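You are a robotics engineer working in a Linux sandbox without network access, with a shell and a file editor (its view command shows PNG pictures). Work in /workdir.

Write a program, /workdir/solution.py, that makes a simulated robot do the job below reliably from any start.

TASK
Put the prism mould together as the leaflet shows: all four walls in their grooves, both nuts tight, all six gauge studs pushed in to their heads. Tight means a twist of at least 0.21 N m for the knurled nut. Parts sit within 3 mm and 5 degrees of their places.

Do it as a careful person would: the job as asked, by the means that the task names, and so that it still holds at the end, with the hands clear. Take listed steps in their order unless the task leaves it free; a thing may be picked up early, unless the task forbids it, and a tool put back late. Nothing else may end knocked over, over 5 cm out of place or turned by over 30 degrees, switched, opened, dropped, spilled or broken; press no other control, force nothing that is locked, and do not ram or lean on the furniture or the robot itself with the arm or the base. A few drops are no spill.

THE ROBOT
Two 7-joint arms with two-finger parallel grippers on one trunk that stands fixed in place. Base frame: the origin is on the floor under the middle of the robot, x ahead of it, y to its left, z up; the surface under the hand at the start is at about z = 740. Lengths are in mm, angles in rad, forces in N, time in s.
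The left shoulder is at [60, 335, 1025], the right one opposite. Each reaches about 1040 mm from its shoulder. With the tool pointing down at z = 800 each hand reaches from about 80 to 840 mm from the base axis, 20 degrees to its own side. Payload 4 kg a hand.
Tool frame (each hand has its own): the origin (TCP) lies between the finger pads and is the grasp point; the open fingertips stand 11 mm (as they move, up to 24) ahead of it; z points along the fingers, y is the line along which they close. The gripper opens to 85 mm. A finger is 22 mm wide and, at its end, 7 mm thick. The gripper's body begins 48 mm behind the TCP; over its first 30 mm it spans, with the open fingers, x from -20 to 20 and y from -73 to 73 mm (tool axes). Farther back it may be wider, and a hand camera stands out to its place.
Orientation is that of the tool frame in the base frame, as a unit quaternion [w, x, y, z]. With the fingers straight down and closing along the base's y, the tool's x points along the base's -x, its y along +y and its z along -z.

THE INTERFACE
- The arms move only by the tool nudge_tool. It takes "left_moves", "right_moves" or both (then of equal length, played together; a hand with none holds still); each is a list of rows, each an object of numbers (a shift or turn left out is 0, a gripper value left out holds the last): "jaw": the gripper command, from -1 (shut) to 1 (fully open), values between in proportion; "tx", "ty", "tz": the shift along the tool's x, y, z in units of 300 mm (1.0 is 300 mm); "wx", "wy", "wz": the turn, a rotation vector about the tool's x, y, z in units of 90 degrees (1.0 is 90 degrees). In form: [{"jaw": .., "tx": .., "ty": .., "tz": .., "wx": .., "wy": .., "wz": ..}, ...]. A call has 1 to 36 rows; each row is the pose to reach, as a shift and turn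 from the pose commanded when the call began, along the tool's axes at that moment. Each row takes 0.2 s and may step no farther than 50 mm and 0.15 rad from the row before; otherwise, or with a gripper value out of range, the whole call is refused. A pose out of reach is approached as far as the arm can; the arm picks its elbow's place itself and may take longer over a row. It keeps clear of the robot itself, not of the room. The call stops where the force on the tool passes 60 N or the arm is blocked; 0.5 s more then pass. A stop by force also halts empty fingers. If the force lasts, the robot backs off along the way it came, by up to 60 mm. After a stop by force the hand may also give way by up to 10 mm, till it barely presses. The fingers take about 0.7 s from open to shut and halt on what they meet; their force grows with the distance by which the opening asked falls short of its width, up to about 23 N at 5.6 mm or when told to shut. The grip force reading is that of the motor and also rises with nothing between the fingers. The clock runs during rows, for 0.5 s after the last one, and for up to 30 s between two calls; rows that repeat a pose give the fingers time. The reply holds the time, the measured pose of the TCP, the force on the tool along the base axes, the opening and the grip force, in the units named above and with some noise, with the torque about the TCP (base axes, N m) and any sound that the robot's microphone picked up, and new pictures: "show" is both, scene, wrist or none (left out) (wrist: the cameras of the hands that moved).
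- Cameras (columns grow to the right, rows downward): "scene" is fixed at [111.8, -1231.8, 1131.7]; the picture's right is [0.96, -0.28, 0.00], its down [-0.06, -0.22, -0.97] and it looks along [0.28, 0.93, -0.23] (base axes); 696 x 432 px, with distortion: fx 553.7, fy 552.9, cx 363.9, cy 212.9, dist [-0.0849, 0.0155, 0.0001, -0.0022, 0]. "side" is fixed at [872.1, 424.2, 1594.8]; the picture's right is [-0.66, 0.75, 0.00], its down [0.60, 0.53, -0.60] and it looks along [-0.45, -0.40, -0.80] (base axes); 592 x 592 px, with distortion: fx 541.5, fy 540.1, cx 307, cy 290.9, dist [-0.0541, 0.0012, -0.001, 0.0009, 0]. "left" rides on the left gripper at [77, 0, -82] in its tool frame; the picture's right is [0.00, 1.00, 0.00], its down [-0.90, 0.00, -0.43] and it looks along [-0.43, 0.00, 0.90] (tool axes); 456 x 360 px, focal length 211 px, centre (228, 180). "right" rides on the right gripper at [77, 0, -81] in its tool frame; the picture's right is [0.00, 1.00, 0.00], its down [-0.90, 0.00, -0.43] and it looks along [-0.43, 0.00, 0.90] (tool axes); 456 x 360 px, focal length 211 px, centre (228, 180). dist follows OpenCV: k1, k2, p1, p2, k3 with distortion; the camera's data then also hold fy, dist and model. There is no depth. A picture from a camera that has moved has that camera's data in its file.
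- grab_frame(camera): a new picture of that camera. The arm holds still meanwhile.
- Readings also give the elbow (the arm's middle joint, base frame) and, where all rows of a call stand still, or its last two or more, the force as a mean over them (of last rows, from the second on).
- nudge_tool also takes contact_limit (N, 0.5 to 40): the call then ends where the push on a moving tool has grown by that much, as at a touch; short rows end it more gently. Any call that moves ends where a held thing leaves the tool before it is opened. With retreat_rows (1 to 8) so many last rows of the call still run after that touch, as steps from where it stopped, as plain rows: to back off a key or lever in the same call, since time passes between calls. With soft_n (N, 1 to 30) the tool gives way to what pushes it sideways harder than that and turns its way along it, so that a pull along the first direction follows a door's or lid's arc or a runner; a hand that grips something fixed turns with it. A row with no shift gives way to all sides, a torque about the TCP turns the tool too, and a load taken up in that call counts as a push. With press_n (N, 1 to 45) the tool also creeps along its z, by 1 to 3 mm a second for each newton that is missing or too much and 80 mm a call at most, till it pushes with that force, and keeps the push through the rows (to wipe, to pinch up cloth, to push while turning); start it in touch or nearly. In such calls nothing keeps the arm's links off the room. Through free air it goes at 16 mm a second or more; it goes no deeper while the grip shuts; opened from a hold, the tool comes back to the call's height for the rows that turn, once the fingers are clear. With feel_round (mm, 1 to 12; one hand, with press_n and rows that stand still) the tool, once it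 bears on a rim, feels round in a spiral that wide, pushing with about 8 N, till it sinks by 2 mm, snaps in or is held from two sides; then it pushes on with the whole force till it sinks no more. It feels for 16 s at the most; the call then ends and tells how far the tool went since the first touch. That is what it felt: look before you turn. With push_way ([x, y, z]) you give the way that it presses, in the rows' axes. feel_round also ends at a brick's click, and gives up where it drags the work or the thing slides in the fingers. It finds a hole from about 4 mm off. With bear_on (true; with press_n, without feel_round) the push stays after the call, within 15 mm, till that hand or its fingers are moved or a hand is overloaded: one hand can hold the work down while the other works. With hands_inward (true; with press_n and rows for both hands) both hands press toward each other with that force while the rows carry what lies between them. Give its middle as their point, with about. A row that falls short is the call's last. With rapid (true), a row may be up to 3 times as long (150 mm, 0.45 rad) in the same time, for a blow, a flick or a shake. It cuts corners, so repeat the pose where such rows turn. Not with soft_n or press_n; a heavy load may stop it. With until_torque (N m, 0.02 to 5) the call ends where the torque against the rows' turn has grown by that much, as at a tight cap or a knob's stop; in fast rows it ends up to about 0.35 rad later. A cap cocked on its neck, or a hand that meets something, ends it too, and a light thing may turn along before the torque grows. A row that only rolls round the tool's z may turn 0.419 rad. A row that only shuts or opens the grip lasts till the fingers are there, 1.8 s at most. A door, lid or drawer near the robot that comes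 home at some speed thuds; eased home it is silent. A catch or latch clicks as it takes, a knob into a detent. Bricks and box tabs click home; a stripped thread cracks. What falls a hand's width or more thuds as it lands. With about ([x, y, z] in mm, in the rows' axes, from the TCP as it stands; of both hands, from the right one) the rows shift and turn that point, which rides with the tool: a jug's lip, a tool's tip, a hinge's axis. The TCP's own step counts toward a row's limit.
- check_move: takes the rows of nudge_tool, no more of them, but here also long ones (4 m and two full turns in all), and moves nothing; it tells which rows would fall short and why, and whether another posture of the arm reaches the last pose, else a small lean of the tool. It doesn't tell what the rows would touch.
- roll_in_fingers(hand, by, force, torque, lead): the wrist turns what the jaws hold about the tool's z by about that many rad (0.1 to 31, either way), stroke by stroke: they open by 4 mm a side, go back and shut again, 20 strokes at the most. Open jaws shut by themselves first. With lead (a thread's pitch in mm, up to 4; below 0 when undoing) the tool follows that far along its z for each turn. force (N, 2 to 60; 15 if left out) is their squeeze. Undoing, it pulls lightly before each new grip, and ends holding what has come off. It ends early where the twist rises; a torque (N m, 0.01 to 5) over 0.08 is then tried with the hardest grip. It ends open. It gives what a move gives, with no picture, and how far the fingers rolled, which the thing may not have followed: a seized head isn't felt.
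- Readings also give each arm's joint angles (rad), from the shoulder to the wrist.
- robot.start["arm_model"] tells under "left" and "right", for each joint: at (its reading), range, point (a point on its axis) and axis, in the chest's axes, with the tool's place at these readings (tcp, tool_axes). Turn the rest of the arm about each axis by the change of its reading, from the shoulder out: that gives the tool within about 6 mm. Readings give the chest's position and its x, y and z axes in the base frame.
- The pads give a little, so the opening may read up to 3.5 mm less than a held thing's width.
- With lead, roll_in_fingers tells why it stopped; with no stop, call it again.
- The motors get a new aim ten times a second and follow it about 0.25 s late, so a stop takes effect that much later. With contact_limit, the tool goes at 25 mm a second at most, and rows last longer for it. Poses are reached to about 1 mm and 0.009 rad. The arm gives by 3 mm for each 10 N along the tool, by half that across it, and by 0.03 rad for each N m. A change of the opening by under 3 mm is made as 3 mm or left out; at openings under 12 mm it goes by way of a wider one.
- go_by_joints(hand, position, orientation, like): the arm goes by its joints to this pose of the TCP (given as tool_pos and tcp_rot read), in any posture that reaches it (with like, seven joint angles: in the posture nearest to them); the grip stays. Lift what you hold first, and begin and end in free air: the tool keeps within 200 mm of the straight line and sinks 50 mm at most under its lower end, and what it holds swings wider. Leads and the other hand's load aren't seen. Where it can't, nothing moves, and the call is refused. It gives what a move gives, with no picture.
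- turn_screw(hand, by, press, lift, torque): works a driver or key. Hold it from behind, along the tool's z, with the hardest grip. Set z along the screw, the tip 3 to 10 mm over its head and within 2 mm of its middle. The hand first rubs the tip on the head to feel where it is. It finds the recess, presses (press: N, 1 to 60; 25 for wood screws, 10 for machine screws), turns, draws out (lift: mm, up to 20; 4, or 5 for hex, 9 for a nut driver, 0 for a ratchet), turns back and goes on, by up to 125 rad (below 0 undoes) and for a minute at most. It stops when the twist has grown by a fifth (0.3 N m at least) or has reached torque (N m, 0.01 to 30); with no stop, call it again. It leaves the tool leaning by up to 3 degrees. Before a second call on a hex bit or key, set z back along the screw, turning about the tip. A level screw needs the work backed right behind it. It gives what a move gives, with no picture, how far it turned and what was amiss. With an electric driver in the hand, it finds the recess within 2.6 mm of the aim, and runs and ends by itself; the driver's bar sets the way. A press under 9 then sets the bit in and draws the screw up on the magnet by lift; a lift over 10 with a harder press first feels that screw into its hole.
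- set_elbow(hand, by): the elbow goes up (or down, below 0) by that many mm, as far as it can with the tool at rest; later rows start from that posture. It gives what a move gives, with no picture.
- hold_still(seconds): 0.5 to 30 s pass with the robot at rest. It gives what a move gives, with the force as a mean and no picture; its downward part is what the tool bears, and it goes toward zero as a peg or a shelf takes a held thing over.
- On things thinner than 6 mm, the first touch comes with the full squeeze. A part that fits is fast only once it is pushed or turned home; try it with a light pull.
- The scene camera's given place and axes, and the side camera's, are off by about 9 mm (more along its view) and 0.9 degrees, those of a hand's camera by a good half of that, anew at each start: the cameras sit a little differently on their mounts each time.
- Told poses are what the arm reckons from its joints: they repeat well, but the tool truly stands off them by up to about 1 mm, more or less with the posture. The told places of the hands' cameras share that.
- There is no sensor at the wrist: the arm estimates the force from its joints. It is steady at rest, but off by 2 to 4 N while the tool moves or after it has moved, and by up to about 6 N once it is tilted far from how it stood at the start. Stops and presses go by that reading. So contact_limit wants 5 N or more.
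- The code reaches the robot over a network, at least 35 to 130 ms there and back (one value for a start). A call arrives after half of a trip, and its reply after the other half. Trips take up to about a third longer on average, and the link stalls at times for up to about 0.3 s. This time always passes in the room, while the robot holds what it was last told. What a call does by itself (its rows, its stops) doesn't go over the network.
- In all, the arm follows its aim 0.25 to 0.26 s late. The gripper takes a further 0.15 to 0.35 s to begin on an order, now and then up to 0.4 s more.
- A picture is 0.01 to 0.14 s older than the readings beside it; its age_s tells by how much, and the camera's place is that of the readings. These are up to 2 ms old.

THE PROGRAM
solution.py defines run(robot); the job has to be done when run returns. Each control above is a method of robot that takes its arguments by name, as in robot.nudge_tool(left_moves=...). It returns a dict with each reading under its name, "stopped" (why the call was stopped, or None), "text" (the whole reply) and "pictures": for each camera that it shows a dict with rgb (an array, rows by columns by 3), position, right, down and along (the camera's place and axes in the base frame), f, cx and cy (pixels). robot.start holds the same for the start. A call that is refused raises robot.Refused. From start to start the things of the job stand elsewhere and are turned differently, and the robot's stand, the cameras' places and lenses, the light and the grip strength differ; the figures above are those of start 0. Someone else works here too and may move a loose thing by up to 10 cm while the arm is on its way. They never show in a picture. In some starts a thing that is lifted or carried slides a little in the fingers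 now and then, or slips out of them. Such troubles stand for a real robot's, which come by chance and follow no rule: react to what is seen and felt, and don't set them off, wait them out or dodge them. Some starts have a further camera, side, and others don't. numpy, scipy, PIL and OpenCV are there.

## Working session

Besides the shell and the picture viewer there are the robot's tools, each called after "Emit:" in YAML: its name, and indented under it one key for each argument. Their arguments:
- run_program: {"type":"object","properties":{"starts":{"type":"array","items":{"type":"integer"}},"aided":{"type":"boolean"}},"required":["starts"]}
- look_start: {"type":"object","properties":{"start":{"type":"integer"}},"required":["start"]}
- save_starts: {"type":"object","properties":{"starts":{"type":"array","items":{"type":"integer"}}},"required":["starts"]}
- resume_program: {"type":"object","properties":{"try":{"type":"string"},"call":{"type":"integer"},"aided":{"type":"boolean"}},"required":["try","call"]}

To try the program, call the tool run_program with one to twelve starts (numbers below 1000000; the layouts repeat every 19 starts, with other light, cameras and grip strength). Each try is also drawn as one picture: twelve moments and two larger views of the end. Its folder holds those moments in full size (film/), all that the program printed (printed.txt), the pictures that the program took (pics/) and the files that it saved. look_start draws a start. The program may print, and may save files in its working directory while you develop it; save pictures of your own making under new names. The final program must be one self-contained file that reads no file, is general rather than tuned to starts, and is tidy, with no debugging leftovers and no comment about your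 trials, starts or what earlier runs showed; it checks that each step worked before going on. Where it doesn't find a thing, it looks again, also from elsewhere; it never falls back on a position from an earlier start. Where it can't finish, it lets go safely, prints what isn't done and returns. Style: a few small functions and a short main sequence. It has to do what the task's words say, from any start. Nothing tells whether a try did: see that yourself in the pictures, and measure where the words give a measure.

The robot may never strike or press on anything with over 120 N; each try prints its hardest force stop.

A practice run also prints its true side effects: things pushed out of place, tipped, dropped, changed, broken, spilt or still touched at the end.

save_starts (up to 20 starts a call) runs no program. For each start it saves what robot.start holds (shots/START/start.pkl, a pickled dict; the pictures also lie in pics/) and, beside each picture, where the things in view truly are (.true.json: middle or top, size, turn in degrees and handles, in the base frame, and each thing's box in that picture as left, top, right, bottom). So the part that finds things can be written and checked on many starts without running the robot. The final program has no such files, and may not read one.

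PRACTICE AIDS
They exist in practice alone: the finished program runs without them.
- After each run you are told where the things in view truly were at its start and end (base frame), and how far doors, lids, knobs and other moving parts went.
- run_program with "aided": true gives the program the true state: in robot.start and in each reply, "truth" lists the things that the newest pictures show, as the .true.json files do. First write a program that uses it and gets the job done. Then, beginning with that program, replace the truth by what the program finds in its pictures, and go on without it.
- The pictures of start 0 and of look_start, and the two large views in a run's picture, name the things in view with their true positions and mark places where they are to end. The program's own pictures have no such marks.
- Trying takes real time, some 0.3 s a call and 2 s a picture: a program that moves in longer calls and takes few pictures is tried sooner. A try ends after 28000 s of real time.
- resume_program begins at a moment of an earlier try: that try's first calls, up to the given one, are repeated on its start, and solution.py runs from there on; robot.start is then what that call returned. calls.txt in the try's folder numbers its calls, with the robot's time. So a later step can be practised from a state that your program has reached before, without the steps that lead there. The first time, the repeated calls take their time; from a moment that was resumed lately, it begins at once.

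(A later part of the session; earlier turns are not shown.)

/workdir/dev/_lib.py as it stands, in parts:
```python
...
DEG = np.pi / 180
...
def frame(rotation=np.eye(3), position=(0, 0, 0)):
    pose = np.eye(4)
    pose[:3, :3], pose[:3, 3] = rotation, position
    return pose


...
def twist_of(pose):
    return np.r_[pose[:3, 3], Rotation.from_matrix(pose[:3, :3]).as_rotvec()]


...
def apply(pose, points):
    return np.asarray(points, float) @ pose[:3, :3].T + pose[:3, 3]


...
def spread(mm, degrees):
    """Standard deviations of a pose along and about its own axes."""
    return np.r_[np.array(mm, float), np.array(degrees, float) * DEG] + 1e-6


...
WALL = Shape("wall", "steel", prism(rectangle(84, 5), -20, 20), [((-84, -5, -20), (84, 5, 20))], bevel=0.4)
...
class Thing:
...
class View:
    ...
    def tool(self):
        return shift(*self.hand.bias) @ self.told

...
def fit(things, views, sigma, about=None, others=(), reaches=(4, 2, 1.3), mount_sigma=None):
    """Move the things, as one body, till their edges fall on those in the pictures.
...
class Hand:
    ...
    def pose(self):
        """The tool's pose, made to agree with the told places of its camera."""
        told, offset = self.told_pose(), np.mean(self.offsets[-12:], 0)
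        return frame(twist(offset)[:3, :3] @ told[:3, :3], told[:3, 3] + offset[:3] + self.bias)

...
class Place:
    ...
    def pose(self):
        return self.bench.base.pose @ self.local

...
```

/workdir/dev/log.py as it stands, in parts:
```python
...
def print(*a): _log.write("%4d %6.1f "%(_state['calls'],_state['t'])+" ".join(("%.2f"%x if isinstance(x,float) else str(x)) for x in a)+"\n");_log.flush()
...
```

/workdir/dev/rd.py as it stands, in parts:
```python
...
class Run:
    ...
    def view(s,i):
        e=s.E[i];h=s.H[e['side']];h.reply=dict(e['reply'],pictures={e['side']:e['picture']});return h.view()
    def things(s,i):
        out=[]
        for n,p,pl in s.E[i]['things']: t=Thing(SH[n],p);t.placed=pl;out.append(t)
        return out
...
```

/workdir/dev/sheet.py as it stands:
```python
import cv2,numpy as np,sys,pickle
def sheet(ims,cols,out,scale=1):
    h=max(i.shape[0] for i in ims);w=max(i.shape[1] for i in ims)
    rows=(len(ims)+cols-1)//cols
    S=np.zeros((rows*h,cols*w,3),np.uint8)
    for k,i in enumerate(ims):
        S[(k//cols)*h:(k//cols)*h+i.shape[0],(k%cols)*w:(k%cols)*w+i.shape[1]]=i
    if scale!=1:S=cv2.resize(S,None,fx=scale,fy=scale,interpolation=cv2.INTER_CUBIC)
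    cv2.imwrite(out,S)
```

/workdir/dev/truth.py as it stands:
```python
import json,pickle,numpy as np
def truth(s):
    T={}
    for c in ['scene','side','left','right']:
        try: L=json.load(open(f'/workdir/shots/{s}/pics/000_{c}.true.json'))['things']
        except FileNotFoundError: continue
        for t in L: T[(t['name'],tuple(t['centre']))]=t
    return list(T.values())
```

View /workdir/view/a.png

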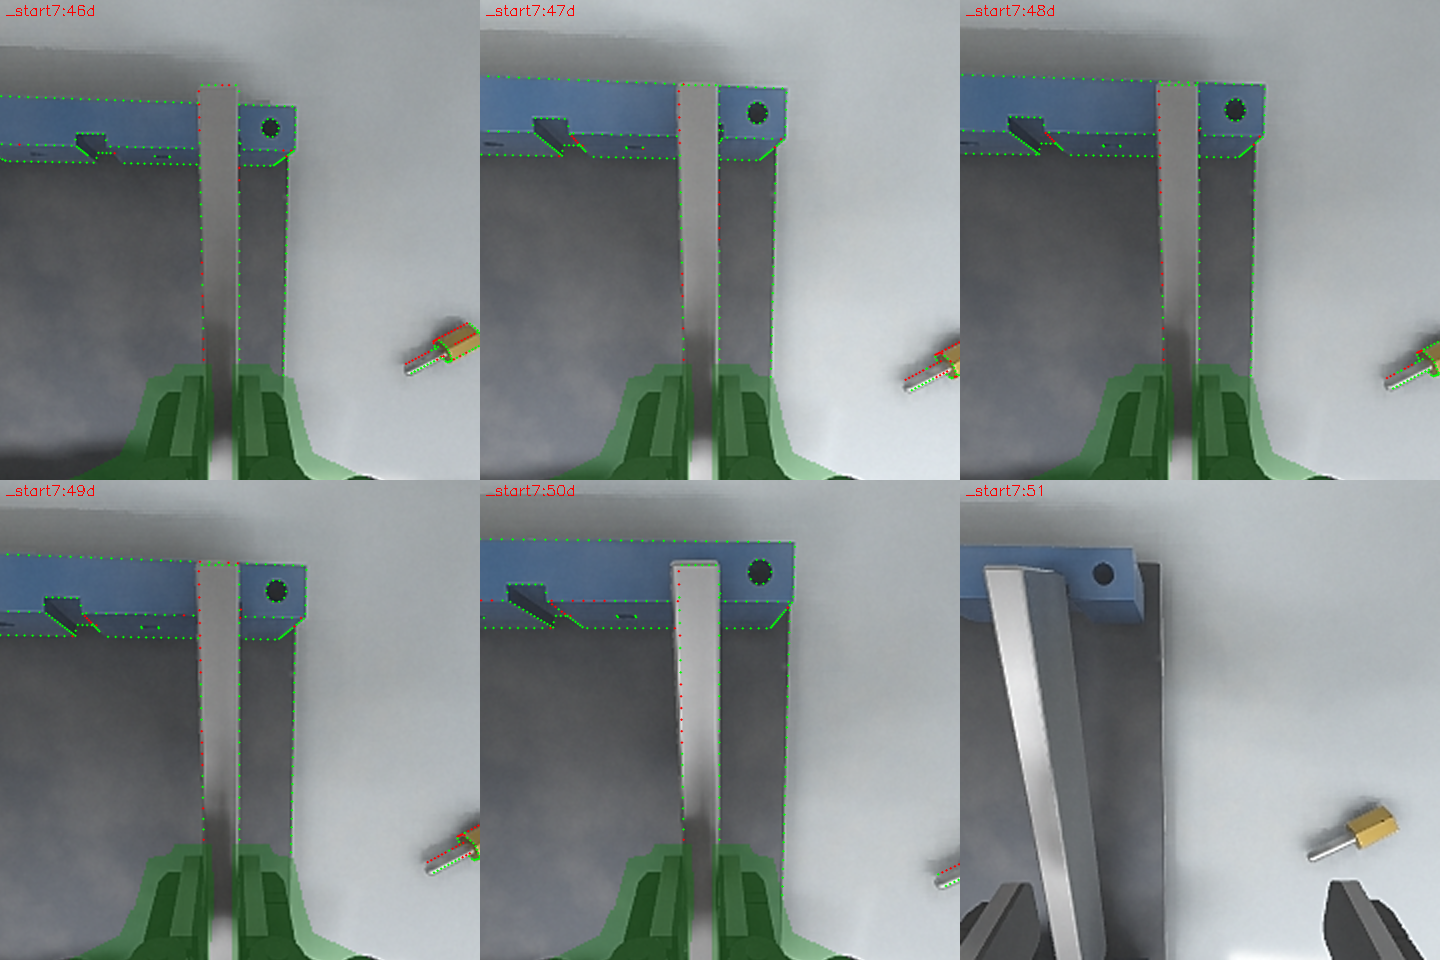

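```bash
cd /workdir/dev; cat off.py; cat > x.py <<'EOF'
from rd import *
import sys
def fmt(P):
    v=twist_of(P);return '['+' '.join('%5.2f'%a for a in v[:3])+' | '+' '.join('%5.2f'%a for a in v[3:]/DEG)+']'
for run in sys.argv[1:]:
    R=Run(run)
    for i,e in enumerate(R.E):
        if e['held']=='wall' and i+1<len(R.E):
            if not R.E[i-1]['held']: g0=R.E[i+1]['grip'];print('--')
            if 'g0' not in dir(): continue
            v=R.view(i);T=[t for t in R.things(i) if t.placed];out=[]
            for sig in (spread((1,.2,.5),(.1,2,.15)),spread((1,.2,.5),(.1,8,.15))):
                part=Thing(WALL,v.tool@inv(g0));b=part.pose
                about=frame(part.pose[:3,:3],apply(v.tool,(0,0,16)))
                s=fit([part],[v],sig,about=about,others=T,reaches=(6,3,2,1.3))
                out.append('%.2f %s'%(s,fmt(inv(about)@part.pose@inv(b)@about)))
            print(run[-7:],i,'gap %.1f'%(b[2,3]-774),*out)
EOF
python3 x.py 013_start7 012_start7 012_start0 2>&1 | cut -c1-150 | head -120
```

```text
import sys,pickle,glob,time,numpy as np,cv2
sys.path[:0]=['/workdir/dev']
src=''.join(open(f).read() for f in sorted(glob.glob('/workdir/src/[a-z]_*.py')))
open('/workdir/dev/_lib.py','w').write(src)
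from _lib import *
import _lib
from sheet import sheet
from truth import truth
np.set_printoptions(precision=2,suppress=True,linewidth=200)
class Rb: pass
def load(run):
    d=pickle.load(open(f'/workdir/runs/{run}/log.pkl','rb'));r=Rb();r.start=dict(d['start']);r.start['pictures']={e['side']:e['picture'] for e in d['log'][:2]}
    H={s:Hand(r,s) for s in('left','right')};V=[]
    for e in d['log']:
        h=H[e['side']];h.reply=dict(e['reply'],pictures={e['side']:e['picture']});V.append(h.view())
    return H,V,d
def true_things(s):
    out=[]
    for t in truth(s%19):
        c=np.array(t['centre']);n=t['name'];P=shift(*c)
        if n=='mould base': out.append(Thing(BASE,shift(c[0],c[1],754)@turn('z',t['yaw']+90)))
        if n=='end plate': out.append(Thing(PLATE,P@turn('z',t['yaw']+90)))
        if n=='mould wall': out.append(Thing(WALL,P@turn('z',t['yaw'])))
        if n=='gauge stud': out.append(Thing(STUD,P@turn('z',t['yaw'])@shift(-12.5)))
        if n=='knurled nut': out.append(Thing(NUT,shift(c[0],c[1],749.7)))
    return out
SURVEYS=[0,2,3,4,5,7,8,12,14,16]
def draw(view,things,k=2,others=(),mask=True):
    im=view.rgb[...,::-1].copy()
    if mask: im[~view.free]=im[~view.free]*.7+(0,40,0)
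    im=cv2.resize(im.clip(0,255).astype(np.uint8),None,fx=k,fy=k,interpolation=cv2.INTER_CUBIC)
    for t in things:
        off,cl,w,P,n,o=measure_edges([t],view,others,1.3)
        for q,ww,l,c in zip(view.project(P),w,off,cl):
            if ww>0: cv2.circle(im,tuple(int(a) for a in ((q+.5)*k-.5)*16),8*k,(0,255,0) if ((abs(l)<.6)&(c>.2)).any() else (0,0,255),-1,cv2.LINE_AA,4)
    return im
def deg(v): return np.r_[v[:3],v[3:]/DEG]
def loadcal(s):
    M=pickle.load(open('/workdir/dev/mounts.pkl','rb'))
    H,V,d=load(f'004_start{s}')
    for k in H: H[k].mount=M[s,k];H[k].calibrated=True
    for v,e in zip(V,d['log']): v.free=v.beside_hand(e['reply'][e['side']+'_grip_width'])
    return H,V,true_things(s)
def match(t,T):
    c=[u for u in T if u.shape is t.shape];u=min(c,key=lambda u:norm(u.at-t.at))
    e=deg(twist_of(inv(u.pose)@t.pose))
    if t.shape in(WALL,BASE) and abs(e[5])>90: e=deg(twist_of(inv(u.pose)@t.pose@turn('z',180)))
    if t.shape is NUT: e[5]=0
    return e
--
_start7 29 gap -8.1 0.63 [-0.66  0.05 -0.03 | -0.00 -1.31 -0.08] 0.81 [-1.23  0.28 -0.14 | -0.01 -4.77 -0.28]
_start7 30 gap 69.2 0.86 [-0.49  0.22 -0.06 | -0.00 -0.07 -0.22] 0.86 [-0.49  0.22 -0.06 | -0.00 -0.08 -0.22]
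_start7 31 gap 69.0 0.89 [-0.54  0.33 -0.29 | -0.01  0.83 -0.14] 0.89 [-0.53  0.33 -0.26 | -0.01  0.86 -0.14]
_start7 32 gap 68.8 0.89 [-0.48  0.25 -0.26 | -0.00  0.91 -0.18] 0.89 [-0.48  0.24 -0.23 | -0.00  0.94 -0.18]
_start7 33 gap 57.1 0.87 [-0.47  0.21 -0.27 | -0.00  0.85 -0.19] 0.81 [-0.55  0.21  0.20 | -0.00 -2.05 -0.26]
_start7 34 gap 30.8 0.89 [-0.35  0.13 -0.31 | -0.00  1.37 -0.18] 0.89 [-0.34  0.13 -0.26 | -0.00  1.43 -0.18]
_start7 35 gap -0.4 0.90 [-0.96  0.16 -0.08 | -0.00  0.86 -0.19] 0.90 [-0.96  0.16 -0.05 | -0.00  0.89 -0.19]
--
_start7 42 gap -8.0 0.89 [-0.31 -0.01 -0.06 |  0.00 -0.79  0.01] 0.89 [-0.48 -0.01 -0.03 |  0.00 -1.26  0.02]
_start7 43 gap 68.4 0.83 [ 0.08 -0.27  0.02 |  0.01 -0.41  0.03] 0.83 [-0.00 -0.26  0.03 |  0.01 -0.63  0.04]
_start7 44 gap 68.7 0.85 [ 0.26  0.13 -0.14 | -0.00  1.05  0.17] 0.86 [ 0.63  0.10 -0.16 | -0.00  2.17  0.15]
_start7 45 gap 68.3 0.87 [ 0.43  0.11 -0.14 | -0.00  0.92  0.18] 0.89 [ 0.76  0.10 -0.16 | -0.00  1.94  0.16]
_start7 46 gap 58.2 0.84 [ 0.22 -0.18  0.03 |  0.00 -0.56  0.04] 0.84 [ 0.54  0.09 -0.15 | -0.00  1.89  0.15]
_start7 47 gap 35.7 0.89 [ 0.00  0.04 -0.08 | -0.00  2.19  0.20] 0.86 [ 0.48  0.03 -0.13 | -0.00  3.86  0.16]
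_start7 48 gap 34.8 0.84 [ 0.06  0.02 -0.06 | -0.00  2.38  0.20] 0.84 [ 0.68  0.05 -0.15 | -0.00  4.82  0.18]
_start7 49 gap 31.4 0.85 [-0.13  0.01  0.02 | -0.00  2.82  0.11] 0.84 [ 0.72  0.07 -0.12 | -0.00  6.45  0.10]
_start7 50 gap 18.7 0.68 [-0.23 -0.08  0.10 |  0.00  2.02  0.01] 0.86 [ 1.44  0.15 -0.19 | -0.00 10.82  0.11]
--
_start7 65 gap -7.8 0.81 [-0.32 -0.13 -0.22 |  0.00 -3.43  0.04] 0.79 [-0.45 -0.15 -0.24 |  0.00 -4.53 -0.01]
_start7 66 gap 67.5 0.83 [ 0.12 -0.14 -0.25 |  0.00  0.20  0.10] 0.83 [ 0.12 -0.14 -0.25 |  0.00  0.21  0.09]
_start7 67 gap 68.2 0.80 [ 0.09 -0.09 -0.09 |  0.00 -0.82  0.10] 0.81 [ 0.06 -0.10 -0.02 |  0.00 -1.60  0.07]
_start7 68 gap 68.6 0.84 [ 0.11 -0.15 -0.28 |  0.00  0.23  0.10] 0.87 [ 0.08 -0.16 -0.40 |  0.00  1.29  0.10]
_start7 69 gap 58.7 0.82 [ 0.11 -0.14 -0.02 |  0.00 -1.20  0.10] 0.82 [ 0.11 -0.14 -0.06 |  0.00 -1.27  0.09]
_start7 70 gap 36.3 0.88 [ 0.09 -0.13 -0.37 |  0.00  2.16  0.08] 0.88 [ 0.09 -0.13 -0.30 |  0.00  2.23  0.09]
_start7 71 gap 35.8 0.82 [ 0.48 -0.20 -0.03 |  0.00  1.90 -0.09] 0.87 [ 0.38 -0.10 -0.42 |  0.00  4.53  0.07]
_start7 72 gap 36.0 0.80 [ 0.39 -0.18  0.02 |  0.00  2.85 -0.11] 0.81 [ 0.60 -0.07 -0.41 |  0.00  6.29  0.07]
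_start7 73 gap 36.9 0.73 [ 1.19 -0.02  0.10 |  0.00  0.25 -0.08] 0.77 [ 1.00 -0.07 -0.08 |  0.00  3.81 -0.14]
_start7 74 gap 37.5 0.79 [ 1.01 -0.15 -0.05 |  0.00  1.51 -0.14] 0.80 [ 0.89 -0.15 -0.15 |  0.00  3.01 -0.08]
--
_start7 84 gap -13.8 0.87 [-0.03  0.03 -0.21 | -0.00  1.47  0.07] 0.87 [-0.02  0.03 -0.16 | -0.00  1.51  0.08]
_start7 85 gap 67.9 0.82 [-0.25  0.03 -0.29 | -0.00  0.20  0.08] 0.82 [-0.24  0.03 -0.28 | -0.00  0.21  0.08]
_start7 86 gap 67.9 0.80 [-0.40  0.08  0.09 | -0.00 -1.88  0.05] 0.80 [-0.41  0.08  0.03 | -0.00 -2.02  0.04]
_start7 87 gap 68.1 0.85 [-0.29 -0.02 -0.42 |  0.00  1.02  0.07] 0.85 [-0.29 -0.02 -0.38 |  0.00  1.06  0.07]
_start7 88 gap 58.0 0.84 [-0.31 -0.02  0.15 |  0.00 -2.12  0.01] 0.84 [-0.33 -0.02  0.08 |  0.00 -2.22  0.01]
_start7 89 gap 36.5 0.88 [-0.19  0.03 -0.36 | -0.00  2.32  0.06] 0.88 [-0.19  0.03 -0.27 | -0.00  2.40  0.06]
_start7 90 gap 36.7 0.87 [-0.11  0.04 -0.36 | -0.00  3.50  0.01] 0.87 [-0.11  0.04 -0.24 | -0.00  3.62  0.02]
_start7 91 gap 36.9 0.79 [ 0.25 -0.03 -0.02 |  0.00  2.18 -0.12] 0.86 [ 0.15  0.03 -0.46 | -0.00  4.70  0.00]
_start7 92 gap 34.8 0.79 [ 0.20 -0.03  0.02 |  0.00  1.72 -0.13] 0.87 [ 0.03  0.05 -0.30 | -0.00  4.51  0.02]
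_start7 93 gap -0.2 0.89 [ 0.53 -0.03 -0.39 |  0.00  4.07 -0.03] 0.86 [ 0.43 -0.00 -0.33 | -0.00  4.99  0.02]
--
_start7 98 gap -7.9 0.80 [-0.35 -0.12 -0.23 |  0.00 -3.37  0.03] 0.79 [-0.51 -0.14 -0.22 |  0.00 -4.60 -0.02]
_start7 99 gap 67.6 0.85 [ 0.13 -0.14  0.03 |  0.00 -1.40  0.07] 0.85 [ 0.12 -0.14 -0.02 |  0.00 -1.46  0.07]
_start7 100 gap 68.0 0.89 [ 0.14 -0.09 -0.28 |  0.00  0.30  0.15] 0.89 [ 0.15 -0.09 -0.27 |  0.00  0.31  0.15]
_start7 101 gap 67.9 0.84 [ 0.14 -0.07 -0.16 |  0.00 -0.45  0.14] 0.84 [ 0.14 -0.07 -0.17 |  0.00 -0.48  0.14]
_start7 102 gap 57.7 0.82 [ 0.15 -0.14 -0.42 |  0.00  0.89  0.12] 0.82 [ 0.15 -0.14 -0.39 |  0.00  0.92  0.12]
_start7 103 gap 35.5 0.82 [ 0.12 -0.16 -0.40 |  0.00  0.84  0.10] 0.80 [ 0.00 -0.10 -0.01 |  0.00 -2.44  0.04]
_start7 104 gap 0.0 0.89 [-0.31 -0.01 -0.33 | -0.00 -0.28  0.06] 0.89 [-0.31 -0.01 -0.34 | -0.00 -0.29  0.06]
--
_start7 109 gap -8.2 0.86 [-0.34 -0.00 -0.11 |  0.00 -1.55 -0.04] 0.85 [-0.54 -0.01 -0.08 |  0.00 -2.42 -0.06]
_start7 110 gap 68.2 0.86 [ 0.15  0.19 -0.00 | -0.00 -0.17 -0.19] 0.87 [ 0.12  0.19 -0.00 | -0.00 -0.34 -0.20]
_start7 111 gap 67.8 0.88 [ 0.28  0.18 -0.01 | -0.00 -0.29 -0.19] 0.88 [ 0.22  0.18  0.00 | -0.00 -0.61 -0.20]
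_start7 112 gap 68.4 0.86 [ 0.35  0.18 -0.00 | -0.00 -0.17 -0.18] 0.87 [ 0.32  0.18  0.00 | -0.00 -0.33 -0.19]
_start7 113 gap 57.3 0.88 [ 0.36  0.18 -0.01 | -0.00 -0.26 -0.19] 0.88 [ 0.32  0.18 -0.01 | -0.00 -0.45 -0.19]
_start7 114 gap 36.4 0.86 [ 0.14  0.25 -0.03 | -0.01  0.08 -0.23] 0.86 [ 0.15  0.25 -0.03 | -0.01  0.13 -0.23]
_start7 115 gap 33.9 0.81 [ 0.33  0.44 -0.12 | -0.01  2.14 -0.08] 0.82 [ 0.36  0.44 -0.03 | -0.01  2.24 -0.08]
_start7 116 gap -0.2 0.90 [ 0.56  0.28 -0.13 | -0.01  1.18 -0.22] 0.90 [ 0.67  0.32 -0.12 | -0.01  2.17 -0.15]
--
_start7 121 gap -14.3 0.88 [-0.52 -0.01 -0.06 | -0.00 -1.36 -0.04] 0.88 [-0.80 -0.02 -0.02 |  0.00 -2.10 -0.07]
_start7 122 gap 67.5 0.79 [-0.40 -0.24 -0.05 |  0.01 -0.93  0.16] 0.78 [-0.54 -0.25 -0.03 |  0.01 -1.32  0.15]
_start7 123 gap 67.7 0.80 [-0.20 -0.18 -0.01 |  0.00 -0.50  0.13] 0.80 [-0.29 -0.19 -0.00 |  0.00 -0.74  0.12]
_start7 124 gap 67.9 0.84 [-0.07 -0.21 -0.01 |  0.00 -0.20  0.14] 0.83 [-0.18 -0.22  0.00 |  0.00 -0.52  0.12]
_start7 125 gap 57.5 0.80 [-0.04 -0.21 -0.01 |  0.01 -0.27  0.14] 0.80 [-0.10 -0.22 -0.00 |  0.01 -0.45  0.13]
_start7 126 gap 37.5 0.84 [-0.03 -0.21 -0.02 |  0.00 -0.28  0.10] 0.83 [-0.08 -0.22 -0.02 |  0.00 -0.45  0.09]
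_start7 127 gap 32.7 0.79 [-0.73 -0.00 -0.06 | -0.00  0.97 -0.11] 0.79 [ 0.43 -0.25 -0.07 |  0.01  4.20  0.05]
_start7 128 gap 33.2 0.83 [-0.62 -0.02 -0.07 |  0.00  1.25 -0.12] 0.82 [ 0.61 -0.27 -0.08 |  0.01  4.99  0.04]
_start7 129 gap 33.3 0.79 [-0.47  0.01 -0.02 | -0.00  1.86 -0.11] 0.83 [ 0.54 -0.15 -0.09 |  0.00  5.39 -0.02]
_start7 130 gap 33.7 0.84 [-0.01 -0.16  0.08 |  0.00  2.86  0.05] 0.87 [ 0.99 -0.22 -0.18 |  0.00  8.13  0.11]
--
_start7 140 gap -14.2 0.90 [ 0.04  0.01  0.05 | -0.00  0.52 -0.00] 0.90 [ 0.05  0.01  0.07 | -0.00  0.54 -0.01]
_start7 141 gap 67.8 0.78 [ 0.01  0.27 -0.13 | -0.01  0.16  0.07] 0.68 [-0.58  0.02  0.02 | -0.00 -4.53 -0.02]
_start7 142 gap 68.0 0.88 [ 0.19 -0.16  0.13 |  0.00  0.81 -0.09] 0.88 [ 0.19 -0.16  0.16 |  0.00  0.84 -0.09]
_start7 143 gap 68.1 0.79 [-0.04 -0.09 -0.12 |  0.00  0.32 -0.18] 0.79 [-0.04 -0.09 -0.10 |  0.00  0.33 -0.18]
_start7 144 gap 58.6 0.82 [-0.04 -0.10 -0.12 |  0.00  0.34 -0.19] 0.82 [-0.04 -0.10 -0.11 |  0.00  0.36 -0.19]
_start7 145 gap 36.6 0.88 [ 0.05  0.27 -0.34 | -0.01  2.20 -0.06] 0.87 [ 0.06  0.26 -0.26 | -0.01  2.30 -0.06]
_start7 146 gap 36.2 0.79 [ 0.09  0.12 -0.02 | -0.00 -0.35 -0.10] 0.88 [ 0.16  0.25 -0.21 | -0.01  3.20 -0.04]
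_start7 147 gap 27.5 0.77 [ 0.01  0.13  0.03 | -0.00  3.11  0.01] 0.78 [-0.03  0.10 -0.04 | -0.00  4.26 -0.05]
--
_start0 65 gap -13.5 0.83 [ 0.06  0.01  0.04 |  0.00  0.01  0.00] 0.83 [ 0.06  0.01  0.04 |  0.00  0.01  0.00]
_start0 66 gap 66.6 0.82 [-0.39 -0.10  0.09 |  0.00  0.01 -0.05] 0.82 [-0.39 -0.10  0.10 |  0.00  0.01 -0.05]
_start0 67 gap 67.4 0.77 [ 0.38  0.01  0.05 |  0.00  0.18  0.01] 0.78 [ 0.39  0.01  0.06 |  0.00  0.18  0.01]
_start0 68 gap 67.2 0.83 [-0.39 -0.13  0.04 |  0.00 -0.02 -0.08] 0.83 [-0.40 -0.13  0.04 |  0.00 -0.03 -0.08]
_start0 69 gap 57.2 0.82 [-0.27 -0.13  0.03 |  0.00  0.02 -0.08] 0.82 [-0.27 -0.13  0.03 |  0.00  0.03 -0.08]
_start0 70 gap 34.0 0.81 [ 0.08 -0.06  0.02 |  0.00  0.19 -0.06] 0.81 [ 0.09 -0.06  0.03 |  0.00  0.20 -0.06]
_start0 71 gap 33.2 0.78 [-0.03  0.09  0.04 | -0.00  0.94 -0.06] 0.78 [ 0.06  0.09  0.07 | -0.00  1.01 -0.06]
_start0 72 gap 32.4 0.79 [-0.17  0.06  0.02 | -0.00  2.05 -0.06] 0.79 [ 0.06  0.06  0.07 | -0.00  2.19 -0.06]
_start0 73 gap 31.9 0.74 [-0.20  0.05  0.02 | -0.00  3.09 -0.03] 0.76 [ 0.09  0.05  0.09 | -0.00  3.26 -0.03]
_start0 74 gap 11.6 0.79 [-1.69  0.07 -0.26 | -0.00  7.22  0.14] 0.84 [-0.03 -0.09  0.06 |  0.00 14.28 -0.04]
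--
_start0 85 gap -14.2 0.76 [-0.10  0.01 -0.13 |  0.00 -0.15  0.01] 0.76 [-0.11  0.01 -0.14 |  0.00 -0.16  0.01]
_start0 86 gap 67.4 0.89 [-0.51 -0.10 -0.10 |  0.00 -0.21 -0.02] 0.89 [-0.51 -0.10 -0.11 |  0.00 -0.21 -0.02]
_start0 87 gap 67.6 0.89 [-0.78 -0.08 -0.11 |  0.00 -0.41 -0.01] 0.89 [-0.79 -0.08 -0.12 |  0.00 -0.43 -0.01]
_start0 88 gap 67.8 0.89 [-0.80 -0.11 -0.10 |  0.00 -0.32 -0.02] 0.89 [-0.80 -0.10 -0.11 |  0.00 -0.33 -0.02]
_start0 89 gap 58.5 0.91 [ 1.07 -0.09 -0.23 |  0.00 -0.04 -0.02] 0.91 [ 1.07 -0.09 -0.23 |  0.00 -0.04 -0.02]
_start0 90 gap 34.2 0.90 [ 1.15 -0.10 -0.40 |  0.00  0.58 -0.07] 0.90 [ 1.15 -0.10 -0.38 |  0.00  0.60 -0.06]
_start0 91 gap 0.0 0.90 [-0.35  0.01 -0.26 | -0.00 -0.53 -0.00] 0.90 [-0.39  0.01 -0.28 | -0.00 -0.56 -0.00]
--
_start0 96 gap -14.1 0.79 [ 0.09  0.01  0.03 | -0.00  0.12  0.01] 0.79 [ 0.09  0.01  0.04 | -0.00  0.12  0.01]
_start0 97 gap 67.4 0.83 [ 0.27  0.15 -0.37 | -0.00 -0.34 -0.03] 0.83 [ 0.26  0.15 -0.38 | -0.00 -0.36 -0.03]
_start0 98 gap 67.4 0.80 [ 0.28  0.16 -0.39 | -0.00 -0.51 -0.03] 0.76 [ 0.05  0.02 -0.06 | -0.00 -3.92 -0.08]
_start0 99 gap 67.8 0.85 [ 0.25  0.03 -0.44 | -0.00 -0.44 -0.12] 0.80 [-0.32  0.07 -0.06 | -0.00 -3.02 -0.04]
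_start0 100 gap 58.6 0.88 [ 0.00  0.12 -0.36 | -0.00 -0.60 -0.05] 0.88 [-0.01  0.11 -0.39 | -0.00 -0.64 -0.05]
_start0 101 gap 36.9 0.82 [ 0.02  0.03 -0.21 | -0.00 -3.95 -0.14] 0.85 [-2.70  0.07  0.10 | -0.00 -4.96 -0.11]
_start0 102 gap 35.4 0.87 [-1.40  0.03  0.03 | -0.00 -4.50 -0.15] 0.87 [-1.53  0.04 -0.17 | -0.00 -4.77 -0.15]
_start0 103 gap 0.9 0.88 [ 0.65 -0.02 -0.34 |  0.00 -4.71 -0.16] 0.88 [-0.64  0.00 -0.38 |  0.00 -5.36 -0.14]
--
_start0 108 gap -14.1 0.91 [-0.02 -0.01 -0.56 |  0.00  0.44 -0.01] 0.89 [-0.01 -0.01 -0.55 |  0.00  0.46 -0.01]
_start0 109 gap 67.8 0.84 [-0.62 -0.06 -0.09 |  0.00 -1.46  0.03] 0.82 [-1.03 -0.10  0.13 |  0.00 -3.39  0.04]
_start0 110 gap 68.6 0.90 [-0.00 -0.19 -0.18 |  0.00  1.05  0.05] 0.90 [ 0.01 -0.19 -0.14 |  0.00  1.09  0.05]
_start0 111 gap 68.1 0.83 [-0.33  0.06 -0.42 | -0.00  0.52  0.10] 0.82 [-0.33  0.06 -0.40 | -0.00  0.54  0.10]
_start0 112 gap 59.2 0.86 [-0.27 -0.04 -0.46 |  0.00  0.54  0.02] 0.86 [-0.26 -0.03 -0.44 |  0.00  0.56  0.02]
_start0 113 gap 35.6 0.78 [-0.64 -0.07 -0.10 |  0.00 -1.78  0.01] 0.77 [-0.81 -0.05 -0.03 |  0.00 -2.55  0.04]
_start0 114 gap -0.0 0.89 [-0.33 -0.12 -0.35 |  0.00 -1.23 -0.07] 0.89 [-0.35 -0.11 -0.40 |  0.00 -1.29 -0.07]
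```

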